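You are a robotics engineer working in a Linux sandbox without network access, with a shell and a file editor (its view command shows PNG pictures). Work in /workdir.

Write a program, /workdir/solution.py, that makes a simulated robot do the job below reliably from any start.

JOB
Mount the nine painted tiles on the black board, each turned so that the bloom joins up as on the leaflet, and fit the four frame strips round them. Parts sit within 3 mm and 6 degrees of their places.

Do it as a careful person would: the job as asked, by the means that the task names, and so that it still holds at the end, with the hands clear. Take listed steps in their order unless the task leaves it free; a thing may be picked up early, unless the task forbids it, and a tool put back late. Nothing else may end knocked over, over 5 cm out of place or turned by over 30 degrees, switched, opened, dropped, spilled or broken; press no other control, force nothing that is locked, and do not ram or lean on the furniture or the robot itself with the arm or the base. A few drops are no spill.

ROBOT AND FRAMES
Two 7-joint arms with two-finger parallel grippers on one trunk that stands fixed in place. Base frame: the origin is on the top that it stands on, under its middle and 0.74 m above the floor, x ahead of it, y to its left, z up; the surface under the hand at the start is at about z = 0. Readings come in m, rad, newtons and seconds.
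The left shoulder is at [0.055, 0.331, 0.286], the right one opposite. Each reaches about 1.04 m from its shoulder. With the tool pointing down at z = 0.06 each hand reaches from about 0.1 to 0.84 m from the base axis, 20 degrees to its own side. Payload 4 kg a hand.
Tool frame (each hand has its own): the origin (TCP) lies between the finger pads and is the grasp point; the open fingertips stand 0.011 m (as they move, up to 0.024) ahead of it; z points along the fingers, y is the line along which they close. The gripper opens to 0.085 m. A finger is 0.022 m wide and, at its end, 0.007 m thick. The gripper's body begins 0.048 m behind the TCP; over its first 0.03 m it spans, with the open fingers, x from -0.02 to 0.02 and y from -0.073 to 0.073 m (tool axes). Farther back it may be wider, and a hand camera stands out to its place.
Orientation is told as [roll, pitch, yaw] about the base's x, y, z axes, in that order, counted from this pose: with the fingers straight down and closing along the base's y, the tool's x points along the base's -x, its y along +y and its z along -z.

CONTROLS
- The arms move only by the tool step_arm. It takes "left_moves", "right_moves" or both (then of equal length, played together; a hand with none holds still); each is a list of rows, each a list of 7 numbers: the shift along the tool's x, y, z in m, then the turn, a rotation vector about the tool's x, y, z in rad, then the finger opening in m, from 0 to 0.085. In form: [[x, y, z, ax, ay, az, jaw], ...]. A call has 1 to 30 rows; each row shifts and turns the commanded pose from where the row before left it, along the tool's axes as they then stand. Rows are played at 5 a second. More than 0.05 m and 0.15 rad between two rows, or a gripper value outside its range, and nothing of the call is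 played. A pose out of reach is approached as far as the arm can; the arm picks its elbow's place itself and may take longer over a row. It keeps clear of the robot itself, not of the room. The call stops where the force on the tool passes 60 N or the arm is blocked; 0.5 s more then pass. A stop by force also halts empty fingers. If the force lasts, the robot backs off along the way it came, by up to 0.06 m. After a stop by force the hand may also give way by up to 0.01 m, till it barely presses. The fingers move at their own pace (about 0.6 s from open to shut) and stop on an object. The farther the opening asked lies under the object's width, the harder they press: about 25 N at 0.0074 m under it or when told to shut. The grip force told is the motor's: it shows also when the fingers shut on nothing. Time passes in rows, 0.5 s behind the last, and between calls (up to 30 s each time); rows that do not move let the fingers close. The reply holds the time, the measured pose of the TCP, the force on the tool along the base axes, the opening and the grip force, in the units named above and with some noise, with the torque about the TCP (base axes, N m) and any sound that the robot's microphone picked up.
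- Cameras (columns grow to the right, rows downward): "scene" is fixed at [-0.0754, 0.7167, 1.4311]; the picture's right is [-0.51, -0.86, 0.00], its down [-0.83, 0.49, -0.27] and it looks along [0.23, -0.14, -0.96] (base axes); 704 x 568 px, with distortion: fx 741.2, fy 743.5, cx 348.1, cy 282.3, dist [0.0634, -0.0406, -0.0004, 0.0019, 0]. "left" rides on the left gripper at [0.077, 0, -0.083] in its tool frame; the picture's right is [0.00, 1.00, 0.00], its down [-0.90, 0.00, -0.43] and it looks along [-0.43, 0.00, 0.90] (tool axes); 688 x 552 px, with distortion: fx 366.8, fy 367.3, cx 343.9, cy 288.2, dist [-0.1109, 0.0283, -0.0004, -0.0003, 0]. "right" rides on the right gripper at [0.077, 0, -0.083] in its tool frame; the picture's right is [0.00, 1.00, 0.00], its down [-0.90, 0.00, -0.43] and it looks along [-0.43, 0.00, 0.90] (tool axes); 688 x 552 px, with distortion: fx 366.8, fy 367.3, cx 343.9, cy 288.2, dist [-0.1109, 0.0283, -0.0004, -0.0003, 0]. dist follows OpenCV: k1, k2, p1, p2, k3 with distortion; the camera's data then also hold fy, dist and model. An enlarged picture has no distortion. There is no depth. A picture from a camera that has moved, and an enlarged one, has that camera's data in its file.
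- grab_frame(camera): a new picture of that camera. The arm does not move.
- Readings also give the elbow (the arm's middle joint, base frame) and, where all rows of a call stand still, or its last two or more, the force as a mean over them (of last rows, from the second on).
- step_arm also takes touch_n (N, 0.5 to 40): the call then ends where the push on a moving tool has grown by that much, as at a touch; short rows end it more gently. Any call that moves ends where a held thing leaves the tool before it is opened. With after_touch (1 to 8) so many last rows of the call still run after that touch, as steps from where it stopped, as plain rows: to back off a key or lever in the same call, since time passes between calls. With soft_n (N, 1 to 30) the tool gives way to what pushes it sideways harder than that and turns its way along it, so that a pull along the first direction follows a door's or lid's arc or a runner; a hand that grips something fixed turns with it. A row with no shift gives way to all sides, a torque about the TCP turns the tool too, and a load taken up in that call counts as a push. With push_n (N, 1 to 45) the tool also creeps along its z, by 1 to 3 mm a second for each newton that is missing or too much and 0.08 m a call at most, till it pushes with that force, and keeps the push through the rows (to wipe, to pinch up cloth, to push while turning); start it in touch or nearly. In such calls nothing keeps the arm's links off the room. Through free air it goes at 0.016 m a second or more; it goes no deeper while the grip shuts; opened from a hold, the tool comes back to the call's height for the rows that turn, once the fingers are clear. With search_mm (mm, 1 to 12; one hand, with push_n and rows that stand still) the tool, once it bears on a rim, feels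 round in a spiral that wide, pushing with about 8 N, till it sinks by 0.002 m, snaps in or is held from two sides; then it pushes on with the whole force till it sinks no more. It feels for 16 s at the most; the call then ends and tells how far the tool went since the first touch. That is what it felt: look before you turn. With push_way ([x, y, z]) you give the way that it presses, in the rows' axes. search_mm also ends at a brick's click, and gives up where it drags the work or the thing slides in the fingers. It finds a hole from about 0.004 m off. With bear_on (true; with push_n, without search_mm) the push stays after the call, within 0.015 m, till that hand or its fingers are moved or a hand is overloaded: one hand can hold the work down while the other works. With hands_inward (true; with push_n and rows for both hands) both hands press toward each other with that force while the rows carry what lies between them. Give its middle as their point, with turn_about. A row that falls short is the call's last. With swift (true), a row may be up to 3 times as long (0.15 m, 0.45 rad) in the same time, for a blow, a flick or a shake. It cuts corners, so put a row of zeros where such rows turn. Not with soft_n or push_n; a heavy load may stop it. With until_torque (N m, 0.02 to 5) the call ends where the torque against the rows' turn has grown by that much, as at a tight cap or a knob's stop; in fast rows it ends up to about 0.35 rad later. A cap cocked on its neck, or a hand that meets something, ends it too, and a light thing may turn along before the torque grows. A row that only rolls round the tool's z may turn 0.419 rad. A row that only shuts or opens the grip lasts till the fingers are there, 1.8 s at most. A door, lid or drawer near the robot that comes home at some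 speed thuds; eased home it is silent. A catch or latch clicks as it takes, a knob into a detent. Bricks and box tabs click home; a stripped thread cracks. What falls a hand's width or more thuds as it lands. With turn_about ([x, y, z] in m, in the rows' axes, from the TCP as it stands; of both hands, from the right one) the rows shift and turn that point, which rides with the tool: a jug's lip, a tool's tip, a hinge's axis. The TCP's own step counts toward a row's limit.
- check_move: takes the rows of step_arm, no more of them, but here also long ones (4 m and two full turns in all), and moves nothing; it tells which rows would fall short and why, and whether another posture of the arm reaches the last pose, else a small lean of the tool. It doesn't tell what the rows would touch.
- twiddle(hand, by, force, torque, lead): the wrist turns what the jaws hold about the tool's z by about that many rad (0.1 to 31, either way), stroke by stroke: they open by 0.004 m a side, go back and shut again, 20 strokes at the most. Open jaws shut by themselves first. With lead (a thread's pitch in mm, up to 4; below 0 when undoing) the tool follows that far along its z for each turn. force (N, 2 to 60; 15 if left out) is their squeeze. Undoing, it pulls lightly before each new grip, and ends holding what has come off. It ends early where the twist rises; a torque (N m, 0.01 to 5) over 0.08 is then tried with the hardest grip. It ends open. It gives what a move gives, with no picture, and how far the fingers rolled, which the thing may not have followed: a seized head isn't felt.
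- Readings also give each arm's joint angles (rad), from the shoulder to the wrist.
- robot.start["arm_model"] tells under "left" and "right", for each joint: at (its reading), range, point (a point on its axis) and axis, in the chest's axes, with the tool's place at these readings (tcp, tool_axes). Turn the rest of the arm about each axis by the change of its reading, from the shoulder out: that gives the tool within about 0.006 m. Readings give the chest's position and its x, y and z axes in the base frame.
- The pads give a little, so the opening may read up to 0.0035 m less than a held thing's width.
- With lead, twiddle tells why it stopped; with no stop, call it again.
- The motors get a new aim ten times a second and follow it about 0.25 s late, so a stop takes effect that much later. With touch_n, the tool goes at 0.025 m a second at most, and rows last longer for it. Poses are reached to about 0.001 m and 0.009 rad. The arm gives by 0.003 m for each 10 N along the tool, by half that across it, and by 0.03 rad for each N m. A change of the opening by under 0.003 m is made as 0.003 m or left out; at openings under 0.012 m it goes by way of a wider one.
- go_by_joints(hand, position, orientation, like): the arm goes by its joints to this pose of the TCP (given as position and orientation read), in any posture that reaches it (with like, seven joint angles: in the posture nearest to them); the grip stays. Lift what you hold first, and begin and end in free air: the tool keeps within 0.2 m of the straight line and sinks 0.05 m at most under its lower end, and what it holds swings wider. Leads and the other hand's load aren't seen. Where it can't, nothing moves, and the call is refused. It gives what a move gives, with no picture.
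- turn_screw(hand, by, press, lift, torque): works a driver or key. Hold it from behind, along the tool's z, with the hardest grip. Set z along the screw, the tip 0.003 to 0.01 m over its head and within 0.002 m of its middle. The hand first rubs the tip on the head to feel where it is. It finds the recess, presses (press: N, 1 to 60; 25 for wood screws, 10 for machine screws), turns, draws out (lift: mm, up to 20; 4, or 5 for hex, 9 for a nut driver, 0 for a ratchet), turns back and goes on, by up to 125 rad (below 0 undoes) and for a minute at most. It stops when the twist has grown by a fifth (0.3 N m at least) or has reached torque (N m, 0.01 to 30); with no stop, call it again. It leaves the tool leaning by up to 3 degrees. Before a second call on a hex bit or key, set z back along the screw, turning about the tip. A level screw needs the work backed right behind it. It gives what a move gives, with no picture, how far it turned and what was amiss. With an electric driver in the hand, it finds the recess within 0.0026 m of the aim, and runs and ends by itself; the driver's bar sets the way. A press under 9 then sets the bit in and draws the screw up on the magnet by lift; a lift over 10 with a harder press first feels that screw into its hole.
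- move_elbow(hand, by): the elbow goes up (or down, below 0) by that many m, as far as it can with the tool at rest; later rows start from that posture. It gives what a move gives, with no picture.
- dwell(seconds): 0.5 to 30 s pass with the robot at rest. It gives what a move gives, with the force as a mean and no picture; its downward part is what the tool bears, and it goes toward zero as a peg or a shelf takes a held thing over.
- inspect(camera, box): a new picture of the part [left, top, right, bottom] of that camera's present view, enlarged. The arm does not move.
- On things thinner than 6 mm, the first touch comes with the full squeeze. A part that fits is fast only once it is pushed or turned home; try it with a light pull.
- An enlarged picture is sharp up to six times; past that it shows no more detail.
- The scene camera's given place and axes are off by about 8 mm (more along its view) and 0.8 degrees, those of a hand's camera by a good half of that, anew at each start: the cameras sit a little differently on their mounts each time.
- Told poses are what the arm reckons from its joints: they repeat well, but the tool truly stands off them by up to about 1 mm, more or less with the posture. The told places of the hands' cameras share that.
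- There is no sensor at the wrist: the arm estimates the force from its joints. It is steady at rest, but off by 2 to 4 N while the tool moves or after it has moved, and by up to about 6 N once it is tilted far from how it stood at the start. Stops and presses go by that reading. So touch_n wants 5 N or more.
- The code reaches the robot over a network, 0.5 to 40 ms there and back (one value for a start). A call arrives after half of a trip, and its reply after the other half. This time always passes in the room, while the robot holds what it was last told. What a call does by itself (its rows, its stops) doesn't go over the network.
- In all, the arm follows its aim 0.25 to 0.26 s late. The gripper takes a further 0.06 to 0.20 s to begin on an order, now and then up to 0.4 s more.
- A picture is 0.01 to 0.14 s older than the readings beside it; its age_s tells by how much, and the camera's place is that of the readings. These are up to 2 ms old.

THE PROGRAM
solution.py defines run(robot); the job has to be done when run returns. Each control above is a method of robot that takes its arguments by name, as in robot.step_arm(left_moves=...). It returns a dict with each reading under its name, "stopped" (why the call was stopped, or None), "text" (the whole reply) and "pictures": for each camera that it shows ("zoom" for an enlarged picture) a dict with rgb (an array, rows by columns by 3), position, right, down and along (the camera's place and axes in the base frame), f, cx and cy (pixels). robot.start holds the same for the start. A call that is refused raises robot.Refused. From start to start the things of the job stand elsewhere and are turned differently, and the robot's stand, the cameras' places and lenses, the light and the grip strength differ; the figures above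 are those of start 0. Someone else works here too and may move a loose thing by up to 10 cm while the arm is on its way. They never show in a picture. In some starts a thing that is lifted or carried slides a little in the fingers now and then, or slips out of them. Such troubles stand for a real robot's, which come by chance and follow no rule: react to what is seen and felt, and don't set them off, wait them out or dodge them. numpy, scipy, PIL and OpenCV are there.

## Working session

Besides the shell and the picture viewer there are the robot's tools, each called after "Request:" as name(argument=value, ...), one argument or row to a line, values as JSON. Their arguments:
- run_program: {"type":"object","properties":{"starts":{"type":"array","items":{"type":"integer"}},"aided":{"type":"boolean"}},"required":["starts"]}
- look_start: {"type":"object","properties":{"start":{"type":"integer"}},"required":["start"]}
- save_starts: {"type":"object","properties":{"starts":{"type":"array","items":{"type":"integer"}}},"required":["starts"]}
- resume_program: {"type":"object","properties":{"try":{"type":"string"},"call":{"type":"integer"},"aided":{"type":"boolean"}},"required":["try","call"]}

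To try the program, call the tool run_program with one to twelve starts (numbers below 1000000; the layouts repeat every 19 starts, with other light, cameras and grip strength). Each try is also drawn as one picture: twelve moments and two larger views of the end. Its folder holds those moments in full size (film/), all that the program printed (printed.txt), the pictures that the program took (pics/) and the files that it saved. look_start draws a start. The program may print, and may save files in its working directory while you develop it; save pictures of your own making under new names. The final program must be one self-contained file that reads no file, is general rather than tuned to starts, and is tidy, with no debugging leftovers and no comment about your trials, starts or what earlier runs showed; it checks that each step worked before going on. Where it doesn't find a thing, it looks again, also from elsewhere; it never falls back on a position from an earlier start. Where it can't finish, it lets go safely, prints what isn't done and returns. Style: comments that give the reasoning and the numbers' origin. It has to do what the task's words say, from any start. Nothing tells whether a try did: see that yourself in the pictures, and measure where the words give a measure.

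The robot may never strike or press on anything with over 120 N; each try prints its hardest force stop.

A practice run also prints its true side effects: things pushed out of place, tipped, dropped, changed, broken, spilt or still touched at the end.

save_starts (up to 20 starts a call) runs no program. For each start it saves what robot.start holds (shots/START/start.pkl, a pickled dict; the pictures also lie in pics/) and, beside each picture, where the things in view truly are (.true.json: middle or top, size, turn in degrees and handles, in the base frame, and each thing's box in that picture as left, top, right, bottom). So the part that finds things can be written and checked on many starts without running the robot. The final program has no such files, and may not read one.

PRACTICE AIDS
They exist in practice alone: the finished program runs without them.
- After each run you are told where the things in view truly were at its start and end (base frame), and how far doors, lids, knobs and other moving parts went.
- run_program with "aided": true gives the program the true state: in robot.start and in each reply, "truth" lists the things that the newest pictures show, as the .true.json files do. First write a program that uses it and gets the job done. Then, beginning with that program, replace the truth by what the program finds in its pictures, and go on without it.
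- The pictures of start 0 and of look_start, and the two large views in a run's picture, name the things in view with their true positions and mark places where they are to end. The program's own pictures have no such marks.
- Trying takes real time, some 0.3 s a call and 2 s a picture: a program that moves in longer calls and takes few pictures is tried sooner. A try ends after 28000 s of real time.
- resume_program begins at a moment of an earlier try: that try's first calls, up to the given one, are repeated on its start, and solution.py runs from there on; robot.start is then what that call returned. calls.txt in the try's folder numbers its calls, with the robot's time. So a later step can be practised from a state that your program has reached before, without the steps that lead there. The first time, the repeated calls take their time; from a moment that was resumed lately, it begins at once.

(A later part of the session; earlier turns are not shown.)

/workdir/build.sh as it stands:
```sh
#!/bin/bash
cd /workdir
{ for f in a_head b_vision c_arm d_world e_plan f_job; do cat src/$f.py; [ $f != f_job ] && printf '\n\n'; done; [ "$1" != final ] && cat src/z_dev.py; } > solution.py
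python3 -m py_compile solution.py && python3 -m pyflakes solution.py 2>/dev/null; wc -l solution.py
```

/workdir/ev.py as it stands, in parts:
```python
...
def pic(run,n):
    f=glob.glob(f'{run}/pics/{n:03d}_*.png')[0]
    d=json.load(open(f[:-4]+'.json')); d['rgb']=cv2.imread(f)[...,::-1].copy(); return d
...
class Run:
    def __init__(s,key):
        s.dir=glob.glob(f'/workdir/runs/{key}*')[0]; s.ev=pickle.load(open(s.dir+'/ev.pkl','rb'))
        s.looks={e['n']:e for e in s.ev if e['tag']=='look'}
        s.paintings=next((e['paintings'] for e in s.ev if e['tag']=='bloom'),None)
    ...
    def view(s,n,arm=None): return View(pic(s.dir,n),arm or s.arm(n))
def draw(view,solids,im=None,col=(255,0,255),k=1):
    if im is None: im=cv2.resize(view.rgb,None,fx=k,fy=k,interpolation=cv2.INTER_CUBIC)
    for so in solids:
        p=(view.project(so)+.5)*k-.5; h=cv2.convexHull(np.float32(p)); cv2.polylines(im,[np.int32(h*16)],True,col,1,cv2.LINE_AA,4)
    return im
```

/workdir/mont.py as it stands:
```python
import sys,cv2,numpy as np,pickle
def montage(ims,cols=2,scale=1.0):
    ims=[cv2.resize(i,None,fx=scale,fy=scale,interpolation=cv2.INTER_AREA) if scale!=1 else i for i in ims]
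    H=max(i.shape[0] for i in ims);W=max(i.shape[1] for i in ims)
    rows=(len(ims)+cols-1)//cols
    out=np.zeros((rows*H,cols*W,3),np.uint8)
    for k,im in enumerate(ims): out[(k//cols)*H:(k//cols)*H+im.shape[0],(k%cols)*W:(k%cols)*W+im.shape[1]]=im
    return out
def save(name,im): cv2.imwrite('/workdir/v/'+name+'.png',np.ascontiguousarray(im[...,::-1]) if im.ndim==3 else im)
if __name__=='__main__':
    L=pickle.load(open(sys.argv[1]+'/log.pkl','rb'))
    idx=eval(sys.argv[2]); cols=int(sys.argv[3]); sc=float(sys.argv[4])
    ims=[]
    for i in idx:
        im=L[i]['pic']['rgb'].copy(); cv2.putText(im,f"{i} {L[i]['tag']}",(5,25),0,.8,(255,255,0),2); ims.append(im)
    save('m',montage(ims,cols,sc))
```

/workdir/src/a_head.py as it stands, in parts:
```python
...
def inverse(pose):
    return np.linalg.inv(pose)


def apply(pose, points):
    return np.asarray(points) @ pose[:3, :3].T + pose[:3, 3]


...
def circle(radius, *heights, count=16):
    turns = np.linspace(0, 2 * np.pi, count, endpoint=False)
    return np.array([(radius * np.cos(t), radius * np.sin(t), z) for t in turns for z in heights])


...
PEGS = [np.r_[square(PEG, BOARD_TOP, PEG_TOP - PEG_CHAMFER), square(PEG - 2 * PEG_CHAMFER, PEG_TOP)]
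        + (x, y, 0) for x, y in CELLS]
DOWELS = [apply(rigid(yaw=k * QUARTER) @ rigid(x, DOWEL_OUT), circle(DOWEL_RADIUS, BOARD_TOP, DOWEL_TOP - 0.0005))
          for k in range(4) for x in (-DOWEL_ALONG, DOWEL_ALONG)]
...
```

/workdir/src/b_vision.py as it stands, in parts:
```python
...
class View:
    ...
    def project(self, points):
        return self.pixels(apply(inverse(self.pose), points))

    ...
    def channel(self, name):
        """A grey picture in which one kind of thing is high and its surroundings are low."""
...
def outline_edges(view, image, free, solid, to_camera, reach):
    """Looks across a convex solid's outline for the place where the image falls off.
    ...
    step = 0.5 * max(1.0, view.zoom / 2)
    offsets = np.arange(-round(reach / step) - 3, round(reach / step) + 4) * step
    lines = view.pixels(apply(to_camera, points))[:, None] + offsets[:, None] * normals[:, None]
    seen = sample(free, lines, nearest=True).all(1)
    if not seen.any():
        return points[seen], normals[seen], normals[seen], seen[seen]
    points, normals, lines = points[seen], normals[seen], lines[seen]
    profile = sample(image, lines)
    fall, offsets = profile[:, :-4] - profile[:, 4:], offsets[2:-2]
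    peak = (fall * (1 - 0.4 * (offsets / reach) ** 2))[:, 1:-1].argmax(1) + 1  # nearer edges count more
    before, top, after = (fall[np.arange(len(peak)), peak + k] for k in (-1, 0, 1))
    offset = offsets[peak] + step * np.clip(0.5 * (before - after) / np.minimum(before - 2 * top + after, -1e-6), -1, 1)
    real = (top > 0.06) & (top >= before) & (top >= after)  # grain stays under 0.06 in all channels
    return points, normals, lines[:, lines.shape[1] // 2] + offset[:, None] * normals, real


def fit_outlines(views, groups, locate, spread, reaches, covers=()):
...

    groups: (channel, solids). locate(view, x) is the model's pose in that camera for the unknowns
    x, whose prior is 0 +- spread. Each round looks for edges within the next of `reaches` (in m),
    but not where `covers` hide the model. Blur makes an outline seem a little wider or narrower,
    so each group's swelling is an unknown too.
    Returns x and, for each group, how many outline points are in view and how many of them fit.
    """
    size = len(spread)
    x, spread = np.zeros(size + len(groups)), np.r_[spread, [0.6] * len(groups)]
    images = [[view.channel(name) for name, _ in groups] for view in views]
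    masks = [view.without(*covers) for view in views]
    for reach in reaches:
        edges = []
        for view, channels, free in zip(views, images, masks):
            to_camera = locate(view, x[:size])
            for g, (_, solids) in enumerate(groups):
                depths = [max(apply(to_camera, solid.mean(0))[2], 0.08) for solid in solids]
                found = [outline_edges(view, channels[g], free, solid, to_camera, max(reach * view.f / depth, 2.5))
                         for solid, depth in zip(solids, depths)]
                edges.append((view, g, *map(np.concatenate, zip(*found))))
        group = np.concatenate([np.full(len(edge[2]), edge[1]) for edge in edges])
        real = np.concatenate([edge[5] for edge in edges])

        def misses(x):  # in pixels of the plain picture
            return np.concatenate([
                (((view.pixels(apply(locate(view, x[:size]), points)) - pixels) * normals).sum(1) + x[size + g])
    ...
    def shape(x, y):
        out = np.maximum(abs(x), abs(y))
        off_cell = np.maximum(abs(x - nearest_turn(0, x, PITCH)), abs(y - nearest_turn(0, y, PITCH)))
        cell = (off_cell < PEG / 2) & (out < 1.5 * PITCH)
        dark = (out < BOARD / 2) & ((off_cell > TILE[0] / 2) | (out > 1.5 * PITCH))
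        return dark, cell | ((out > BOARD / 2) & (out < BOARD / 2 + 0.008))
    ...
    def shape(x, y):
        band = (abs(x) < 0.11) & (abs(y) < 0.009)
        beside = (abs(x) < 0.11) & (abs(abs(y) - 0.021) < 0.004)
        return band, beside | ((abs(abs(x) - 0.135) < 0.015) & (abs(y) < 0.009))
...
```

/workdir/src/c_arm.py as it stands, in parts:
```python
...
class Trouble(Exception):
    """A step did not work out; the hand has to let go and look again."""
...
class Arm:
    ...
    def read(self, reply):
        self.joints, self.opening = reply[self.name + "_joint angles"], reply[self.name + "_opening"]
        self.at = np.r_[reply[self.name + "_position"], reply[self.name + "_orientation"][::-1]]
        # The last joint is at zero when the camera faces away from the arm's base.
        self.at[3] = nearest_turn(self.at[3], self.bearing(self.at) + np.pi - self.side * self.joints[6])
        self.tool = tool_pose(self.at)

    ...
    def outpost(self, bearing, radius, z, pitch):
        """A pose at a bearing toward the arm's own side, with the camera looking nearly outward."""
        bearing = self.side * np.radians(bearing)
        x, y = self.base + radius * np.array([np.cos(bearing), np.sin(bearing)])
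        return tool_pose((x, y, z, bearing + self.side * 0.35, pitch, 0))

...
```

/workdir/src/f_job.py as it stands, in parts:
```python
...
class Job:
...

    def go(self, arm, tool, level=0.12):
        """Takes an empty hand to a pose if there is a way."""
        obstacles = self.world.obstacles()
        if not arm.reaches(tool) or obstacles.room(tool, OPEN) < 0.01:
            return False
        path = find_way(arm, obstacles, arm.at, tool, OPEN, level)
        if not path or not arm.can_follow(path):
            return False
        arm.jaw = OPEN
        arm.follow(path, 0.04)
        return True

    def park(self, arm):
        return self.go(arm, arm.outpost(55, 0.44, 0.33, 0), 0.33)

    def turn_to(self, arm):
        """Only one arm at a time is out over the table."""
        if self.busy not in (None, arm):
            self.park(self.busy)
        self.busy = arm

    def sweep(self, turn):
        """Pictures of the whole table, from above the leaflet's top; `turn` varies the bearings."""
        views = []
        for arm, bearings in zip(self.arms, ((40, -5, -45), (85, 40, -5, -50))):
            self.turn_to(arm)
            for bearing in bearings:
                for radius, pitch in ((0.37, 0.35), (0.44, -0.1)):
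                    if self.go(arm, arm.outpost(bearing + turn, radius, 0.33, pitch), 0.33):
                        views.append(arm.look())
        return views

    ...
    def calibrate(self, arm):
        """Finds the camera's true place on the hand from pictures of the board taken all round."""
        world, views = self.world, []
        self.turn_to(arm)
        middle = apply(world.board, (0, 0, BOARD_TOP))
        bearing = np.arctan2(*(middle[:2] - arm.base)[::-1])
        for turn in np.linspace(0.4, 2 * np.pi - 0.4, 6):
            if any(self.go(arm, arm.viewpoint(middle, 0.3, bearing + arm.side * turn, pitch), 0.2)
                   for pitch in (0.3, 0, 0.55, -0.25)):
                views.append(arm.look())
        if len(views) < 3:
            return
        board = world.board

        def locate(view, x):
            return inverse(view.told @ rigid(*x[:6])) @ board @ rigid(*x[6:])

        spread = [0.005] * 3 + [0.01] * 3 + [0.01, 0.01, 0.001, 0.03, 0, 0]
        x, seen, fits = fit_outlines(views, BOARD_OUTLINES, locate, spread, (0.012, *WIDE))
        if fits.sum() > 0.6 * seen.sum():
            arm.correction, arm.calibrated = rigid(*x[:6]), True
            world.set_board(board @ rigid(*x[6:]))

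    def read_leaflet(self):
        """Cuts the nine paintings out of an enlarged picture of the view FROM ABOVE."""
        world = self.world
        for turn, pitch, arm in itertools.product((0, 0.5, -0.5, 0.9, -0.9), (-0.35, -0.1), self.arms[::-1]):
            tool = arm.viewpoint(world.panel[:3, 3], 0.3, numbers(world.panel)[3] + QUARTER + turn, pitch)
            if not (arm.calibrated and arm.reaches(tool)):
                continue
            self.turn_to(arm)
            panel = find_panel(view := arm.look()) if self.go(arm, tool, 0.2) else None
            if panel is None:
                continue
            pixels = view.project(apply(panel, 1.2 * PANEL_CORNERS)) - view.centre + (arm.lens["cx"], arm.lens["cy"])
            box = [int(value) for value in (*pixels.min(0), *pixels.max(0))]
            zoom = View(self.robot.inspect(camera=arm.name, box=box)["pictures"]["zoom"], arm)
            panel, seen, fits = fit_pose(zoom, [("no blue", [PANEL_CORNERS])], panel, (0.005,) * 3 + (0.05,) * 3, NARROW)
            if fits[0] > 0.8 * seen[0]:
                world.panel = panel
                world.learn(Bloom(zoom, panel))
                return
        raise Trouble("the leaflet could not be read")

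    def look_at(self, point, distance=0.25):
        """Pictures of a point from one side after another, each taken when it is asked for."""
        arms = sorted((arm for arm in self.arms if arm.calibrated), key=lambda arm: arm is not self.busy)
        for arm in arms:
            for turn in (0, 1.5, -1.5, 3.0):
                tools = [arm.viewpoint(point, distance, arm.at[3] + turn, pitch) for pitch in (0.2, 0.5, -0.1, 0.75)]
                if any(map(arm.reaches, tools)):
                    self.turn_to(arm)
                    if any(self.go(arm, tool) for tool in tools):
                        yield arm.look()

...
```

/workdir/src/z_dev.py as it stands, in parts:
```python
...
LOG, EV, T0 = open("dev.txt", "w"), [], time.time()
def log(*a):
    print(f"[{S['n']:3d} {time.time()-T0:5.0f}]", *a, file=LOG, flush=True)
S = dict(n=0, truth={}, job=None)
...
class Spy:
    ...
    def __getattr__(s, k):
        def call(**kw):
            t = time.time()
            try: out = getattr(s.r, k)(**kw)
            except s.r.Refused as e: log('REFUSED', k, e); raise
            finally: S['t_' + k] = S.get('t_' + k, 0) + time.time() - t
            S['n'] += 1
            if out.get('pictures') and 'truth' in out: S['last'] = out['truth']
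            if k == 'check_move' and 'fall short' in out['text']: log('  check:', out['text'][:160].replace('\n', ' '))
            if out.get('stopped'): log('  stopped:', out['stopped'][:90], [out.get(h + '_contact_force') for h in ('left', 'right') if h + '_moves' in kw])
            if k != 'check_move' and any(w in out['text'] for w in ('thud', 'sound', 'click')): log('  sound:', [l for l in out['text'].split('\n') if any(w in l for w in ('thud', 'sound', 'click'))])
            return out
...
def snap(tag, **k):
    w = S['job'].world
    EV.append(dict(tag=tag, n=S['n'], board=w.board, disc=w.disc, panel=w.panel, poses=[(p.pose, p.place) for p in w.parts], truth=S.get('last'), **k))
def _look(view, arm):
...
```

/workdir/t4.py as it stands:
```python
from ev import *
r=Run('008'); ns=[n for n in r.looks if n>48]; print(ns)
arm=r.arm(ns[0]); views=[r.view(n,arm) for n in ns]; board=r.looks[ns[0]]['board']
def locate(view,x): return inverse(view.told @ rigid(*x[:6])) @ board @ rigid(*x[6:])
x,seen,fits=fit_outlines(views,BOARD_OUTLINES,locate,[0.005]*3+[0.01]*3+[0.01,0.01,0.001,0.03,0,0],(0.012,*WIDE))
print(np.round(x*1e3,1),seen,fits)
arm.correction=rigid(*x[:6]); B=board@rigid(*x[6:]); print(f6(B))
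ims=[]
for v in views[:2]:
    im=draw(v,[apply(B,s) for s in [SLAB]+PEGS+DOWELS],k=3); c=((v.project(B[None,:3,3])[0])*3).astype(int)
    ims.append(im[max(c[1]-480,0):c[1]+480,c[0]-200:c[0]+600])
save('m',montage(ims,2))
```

View /workdir/v/m.png

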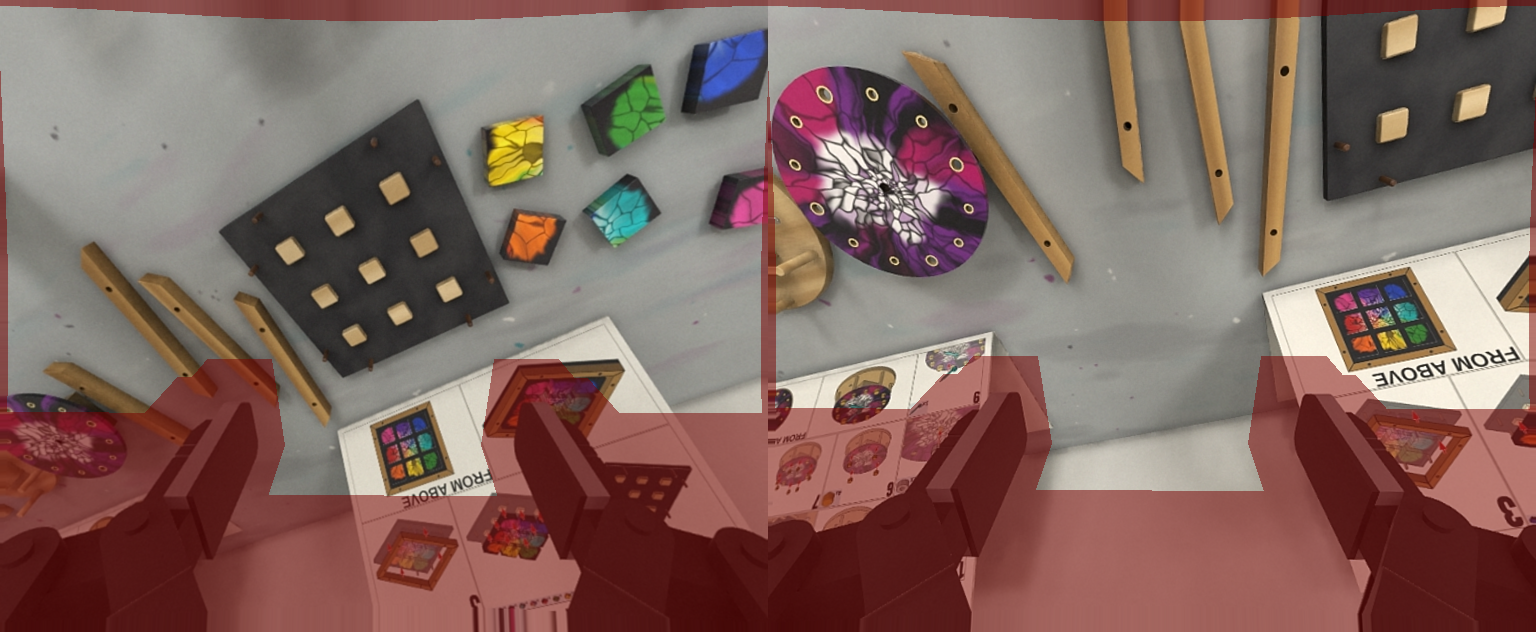

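```bash
cd /workdir && ls runs/008_start7/pics | grep png | tr '\n' ' '; head -12 runs/008_start7/calls.txt; python3 - <<'E'
s=open('src/z_dev.py').read()
s=s.replace("            if out.get('pictures') and 'truth' in out: S['last'] = out['truth']","            if out.get('pictures'): S['p'] = S.get('p', 0) + 1; S['last'] = out.get('truth')")
s=s.replace("EV.append(dict(tag=tag, n=S['n'],","EV.append(dict(tag=tag, n=S['n'], p=S['p'],")
s=s.replace('''f"[{S['n']:3d} {time.time()-T0:5.0f}]"''','''f"[{S['n']} p{S.get('p')} {time.time()-T0:.0f}s]"''')
open('src/z_dev.py','w').write(s)
s=open('ev.py').read()
s=s.replace("""    f=glob.glob(f'{run}/pics/{n:03d}_*.png')[0]""","""    f=[f for f in sorted(glob.glob(f'{run}/pics/*.png'),key=lambda f:int(os.path.basename(f).split('_')[0])) if '/000_' not in f][n-1]""")
s=s.replace("""s.looks={e['n']:e for e in s.ev if e['tag']=='look'}""","""s.looks={e.get('p',k+1):e for k,e in enumerate(s.ev) if e['tag']=='look'}""")
open('ev.py','w').write(s)
E
sed -i 's/if n>48/if n>14/' t4.py; python3 t4.py
```

```text
000_left.png 000_right.png 000_scene.png 008_right.png 011_right.png 015_right.png 018_right.png 022_right.png 025_right.png 031_left.png 034_left.png 038_left.png 041_left.png 045_left.png 048_left.png 052_left.png 055_left.png 059_left.png 063_left.png 066_left.png 070_left.png 073_left.png 077_left.png 1 0.1 s check_move
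2 3.6 s step_arm
3 3.7 s check_move
4 8.4 s step_arm
5 8.4 s check_move
6 10.6 s step_arm
7 10.6 s grab_frame
8 10.7 s check_move
9 12.6 s step_arm
10 12.6 s grab_frame
11 12.7 s check_move
12 15.8 s step_arm
[15, 16, 17, 18, 19, 20]
[-1.3 -0.8 -6.3 -0.8 -5.7  7.6 -3.9  0.8 -0.3 -0.   0.   0. ] [1295 1239  879] [1016  402  432]
(362.8 -74.8 -0.3 | -83.8 -0.0 0.0)
```

View /workdir/v/m.png

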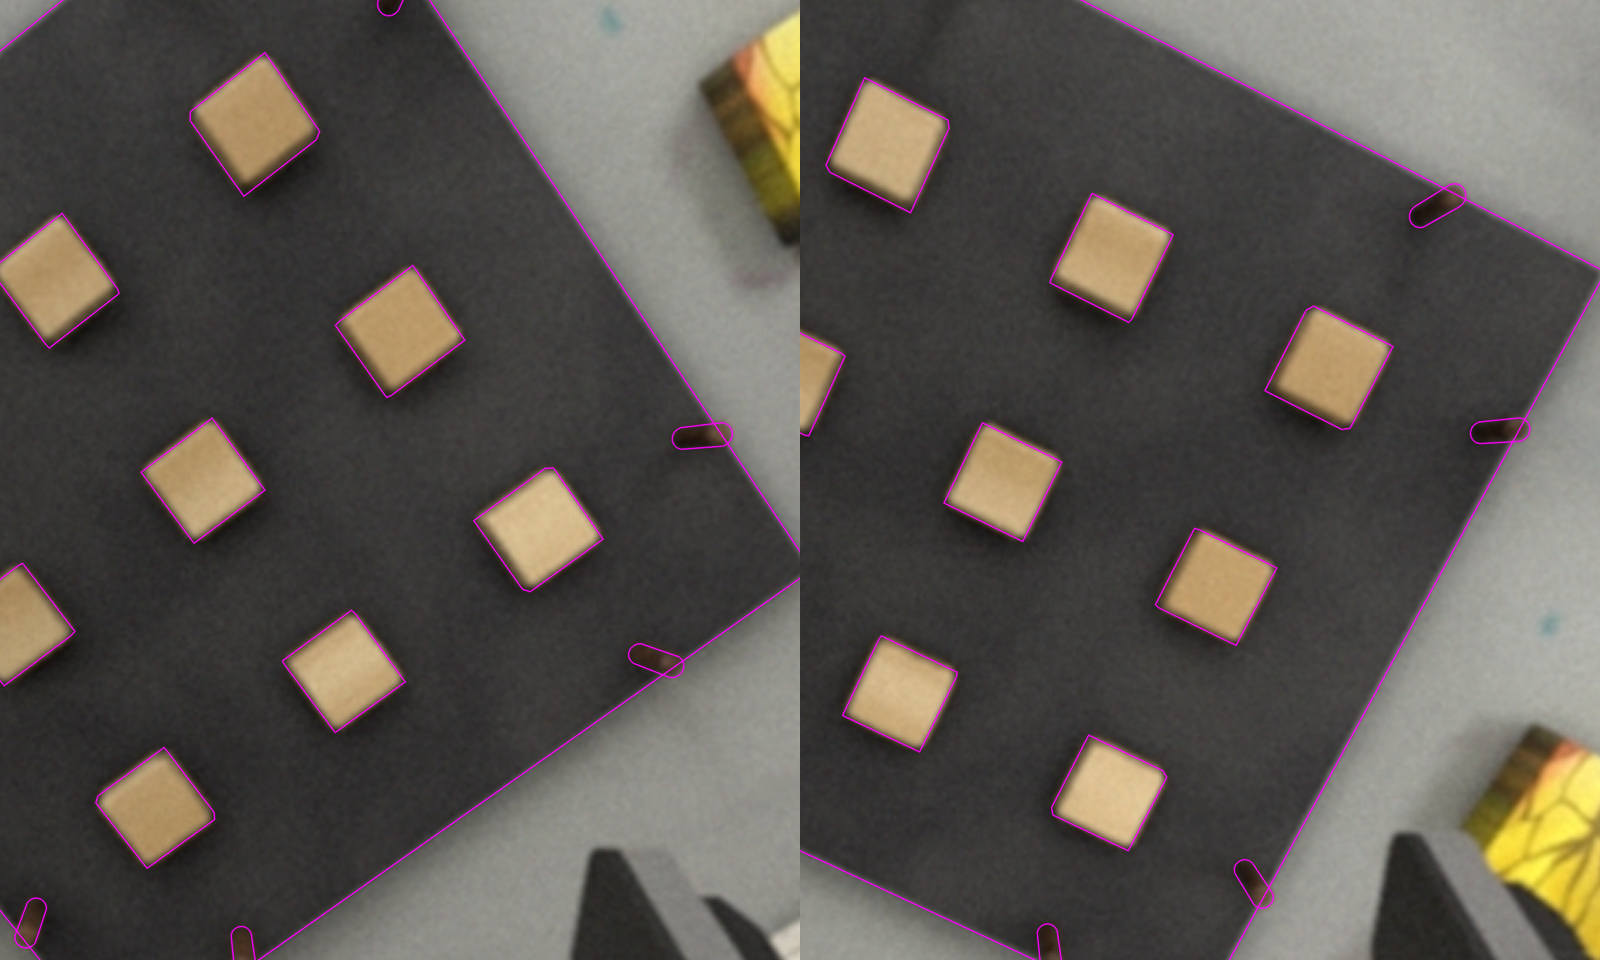

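```bash
cd /workdir && sed -n 12,34p runs/008_start7/calls.txt | tr '\n' ';'; cat >> t4.py <<'E'
v=views[0]; out=[]
for name in ('warm','dark'):
    im=v.channel(name)*(1 if name=='warm' else -1); g=np.uint8(np.clip(im*200+30,0,255)); g=cv2.cvtColor(cv2.resize(g,None,fx=4,fy=4,interpolation=cv2.INTER_CUBIC),cv2.COLOR_GRAY2RGB)
    g=draw(v,[apply(B,s) for s in PEGS+DOWELS],im=g,k=4)
    for s in PEGS+DOWELS:
        p,n,px,real=outline_edges(v,im,v.free,s,inverse(v.pose)@B,4)
        for q,ok in zip(px,real): cv2.circle(g,tuple(np.int32((q+.5)*4)),2,(0,255,0) if ok else (255,0,0),-1)
    c=((v.project(B[None,:3,3])[0])*4).astype(int); out.append(g[c[1]-300:c[1]+650,c[0]-100:c[0]+700])
save('m',montage(out,2))
E
python3 t4.py
```

```text
12 15.8 s step_arm;13 15.9 s grab_frame;14 15.9 s check_move;15 17.9 s step_arm;16 17.9 s grab_frame;17 18.0 s check_move;18 20.9 s step_arm;19 20.9 s grab_frame;20 21.0 s check_move;21 23.0 s step_arm;22 23.0 s grab_frame;23 23.1 s check_move;24 28.6 s step_arm;25 28.6 s check_move;26 31.2 s step_arm;27 31.2 s grab_frame;28 31.3 s check_move;29 33.2 s step_arm;30 33.2 s grab_frame;31 33.3 s check_move;32 36.4 s step_arm;33 36.5 s grab_frame;34 36.5 s check_move;[15, 16, 17, 18, 19, 20]
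[-1.3 -0.8 -6.3 -0.8 -5.7  7.6 -3.9  0.8 -0.3 -0.   0.   0. ] [1295 1239  879] [1016  402  432]
(362.8 -74.8 -0.3 | -83.8 -0.0 0.0)
```

View /workdir/v/m.png

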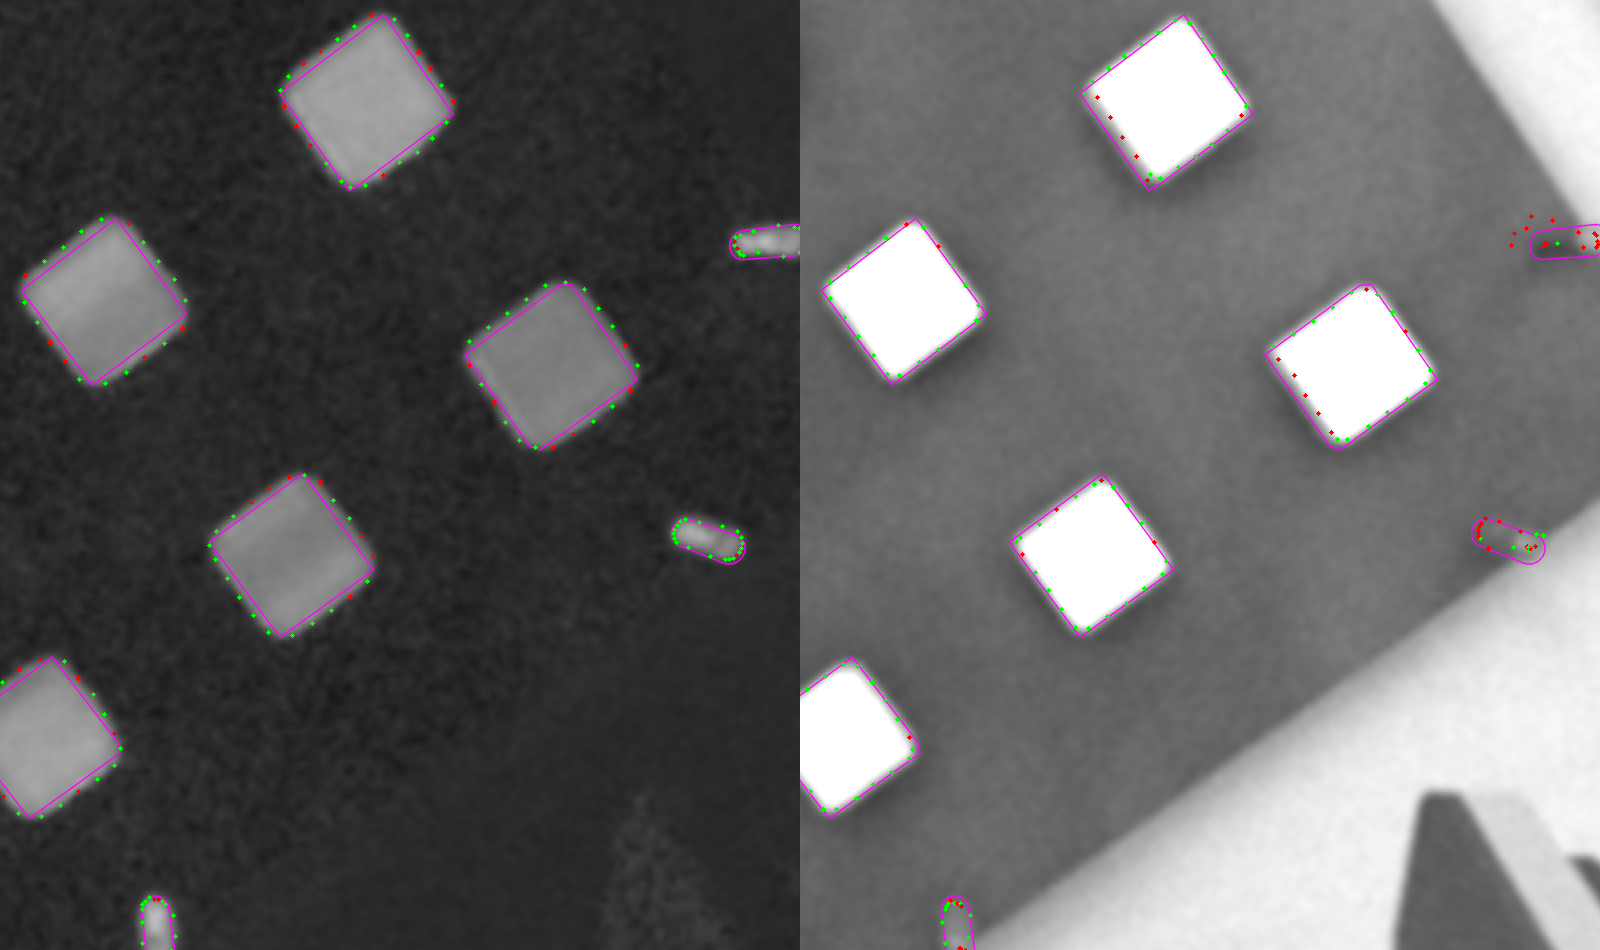

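```bash
cd /workdir && python3 - <<'E'
p='src/b_vision.py'; s=open(p).read()
old=s[s.index("    fall, offsets = profile[:, :-4]"):s.index("    return points, normals, lines[:, lines.shape[1] // 2]")]
new='''    fall, offsets = profile[:, :-4] - profile[:, 4:], offsets[3:-3]
    before, top, after = fall[:, :-2], fall[:, 1:-1], fall[:, 2:]
    peaks = (top > 0.06) & (top >= before) & (top >= after)  # grain stays under 0.06 in all channels
    best = np.arange(len(top)), (peaks * top * (1 - 0.4 * (offsets / reach) ** 2)).argmax(1)  # nearer ones count more
    offset = offsets[best[1]] + step * 0.5 * (before - after)[best] / np.minimum((before - 2 * top + after)[best], -1e-6)
    real = peaks[best]
'''
s=s.replace(old,new).replace("max(reach * view.f / depth, 2.5)","max(reach * view.f / depth, 3)").replace("[0.6] * len(groups)","[1.0] * len(groups)")
s=s.replace("    real = peaks[best]\n    return points, normals, lines[:, lines.shape[1] // 2] + offset[:, None] * normals, real","    return points, normals, lines[:, lines.shape[1] // 2] + offset[:, None] * normals, peaks[best]")
open(p,'w').write(s)
p='src/f_job.py'; s=open(p).read()
s=s.replace('''    def go(self, arm, tool, level=0.12):
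        """Takes an empty hand to a pose if there is a way."""
        obstacles = self.world.obstacles()
''','''    def go(self, arm, tool):
        """Takes an empty hand to a pose if there is a way; above the leaflet's top while that is not found."""
        obstacles, level = self.world.obstacles(), 0.33 if self.world.panel is None else 0.12
''')
s=s.replace("arm.outpost(55, 0.44, 0.33, 0), 0.33)","arm.outpost(55, 0.44, 0.33, 0))").replace("radius, 0.33, pitch), 0.33)","radius, 0.33, pitch))").replace("bearing + arm.side * turn, pitch), 0.2)","bearing + arm.side * turn, pitch))").replace("self.go(arm, tool, 0.2)","self.go(arm, tool)")
s=s.replace('''        if self.busy not in (None, arm):
            self.park(self.busy)
''','''        if self.busy not in (None, arm) and not self.park(self.busy):
            raise Trouble(f"the {self.busy.name} arm found no way aside")
''')
open(p,'w').write(s)
E
python3 t4.py; ./build.sh
```

```text
[15, 16, 17, 18, 19, 20]
[-1.3 -0.5 -6.3 -0.7 -5.7  8.3 -3.9  0.7 -0.3 -0.   0.   0. ] [1294 1239  879] [1241 1085  773]
(362.8 -74.8 -0.3 | -83.8 -0.0 0.0)
1348 solution.py
```

Request:
run_program(
  starts=[7],
  aided=true,
)

```text
start 7: the program ran to its end; ended at 621 s after 474 calls; force stops 0; side effects: none; picture: runs/009_start7/film.png
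truly, at the start (base frame, m): black mounting board middle [0.362, -0.074, 0.018], turned -84.0 degrees; blue bloom tile middle [0.375, 0.403, 0.01], turned 108.0 degrees; purple bloom tile middle [0.572, 0.36, 0.01], turned 144.0 degrees; pink bloom tile middle [0.348, 0.26, 0.01], turned -35.0 degrees; teal bloom tile middle [0.547, 0.231, 0.01], turned 6.0 degrees; white bloom tile middle [0.089, 0.232, 0.01], turned -145.0 degrees; red bloom tile middle [0.439, 0.13, 0.01], turned 167.0 degrees; green bloom tile middle [0.281, 0.366, 0.01], turned 133.0 degrees; yellow bloom tile middle [0.364, 0.124, 0.01], turned -89.0 degrees; orange bloom tile middle [0.158, 0.09, 0.01], turned 0.0 degrees; oak frame strip middle [0.358, -0.235, 0.011], turned 0.0 degrees; oak frame strip middle [0.328, -0.29, 0.011], turned 0.0 degrees; oak frame strip middle [0.358, -0.339, 0.011], turned -1.0 degrees; oak frame strip middle [0.225, -0.418, 0.011], turned -179.0 degrees; leaflet middle [0.663, -0.066, 0.133], turned -90.0 degrees; painted clock face middle [0.358, -0.585, 0.048], turned -90.0 degrees
truly, at the end (base frame, m): black mounting board middle [0.362, -0.074, 0.018], turned -84.0 degrees; blue bloom tile middle [0.289, -0.016, 0.023], turned -84.0 degrees; purple bloom tile middle [0.292, -0.088, 0.03], turned -88.0 degrees; pink bloom tile middle [0.348, 0.26, 0.01], turned -35.0 degrees; teal bloom tile middle [0.355, -0.008, 0.023], turned -85.0 degrees; white bloom tile middle [0.363, -0.074, 0.023], turned -84.0 degrees; red bloom tile middle [0.37, -0.139, 0.023], turned -84.0 degrees; green bloom tile middle [0.42, -0.001, 0.023], turned -84.0 degrees; yellow bloom tile middle [0.428, -0.067, 0.023], turned -83.0 degrees; orange bloom tile middle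 [0.435, -0.132, 0.023], turned -83.0 degrees; oak frame strip middle [0.358, -0.235, 0.011], turned 0.0 degrees; oak frame strip middle [0.328, -0.29, 0.011], turned 0.0 degrees; oak frame strip middle [0.358, -0.339, 0.011], turned -1.0 degrees; oak frame strip middle [0.225, -0.418, 0.011], turned -179.0 degrees; painted clock face middle [0.358, -0.585, 0.048], turned -90.0 degrees; face rest middle [0.358, -0.585, 0.023], turned -90.0 degrees
Stopped: the fingers have no room to mount the tile for row 3, column 2
Not done: the tile for row 3, column 2 is not mounted.
Not done: the tile for row 3, column 3 is not mounted.
Not done: frame strip 1 is not mounted.
Not done: frame strip 2 is not mounted.
Not done: frame strip 3 is not mounted.
Not done: frame strip 4 is not mounted.
```

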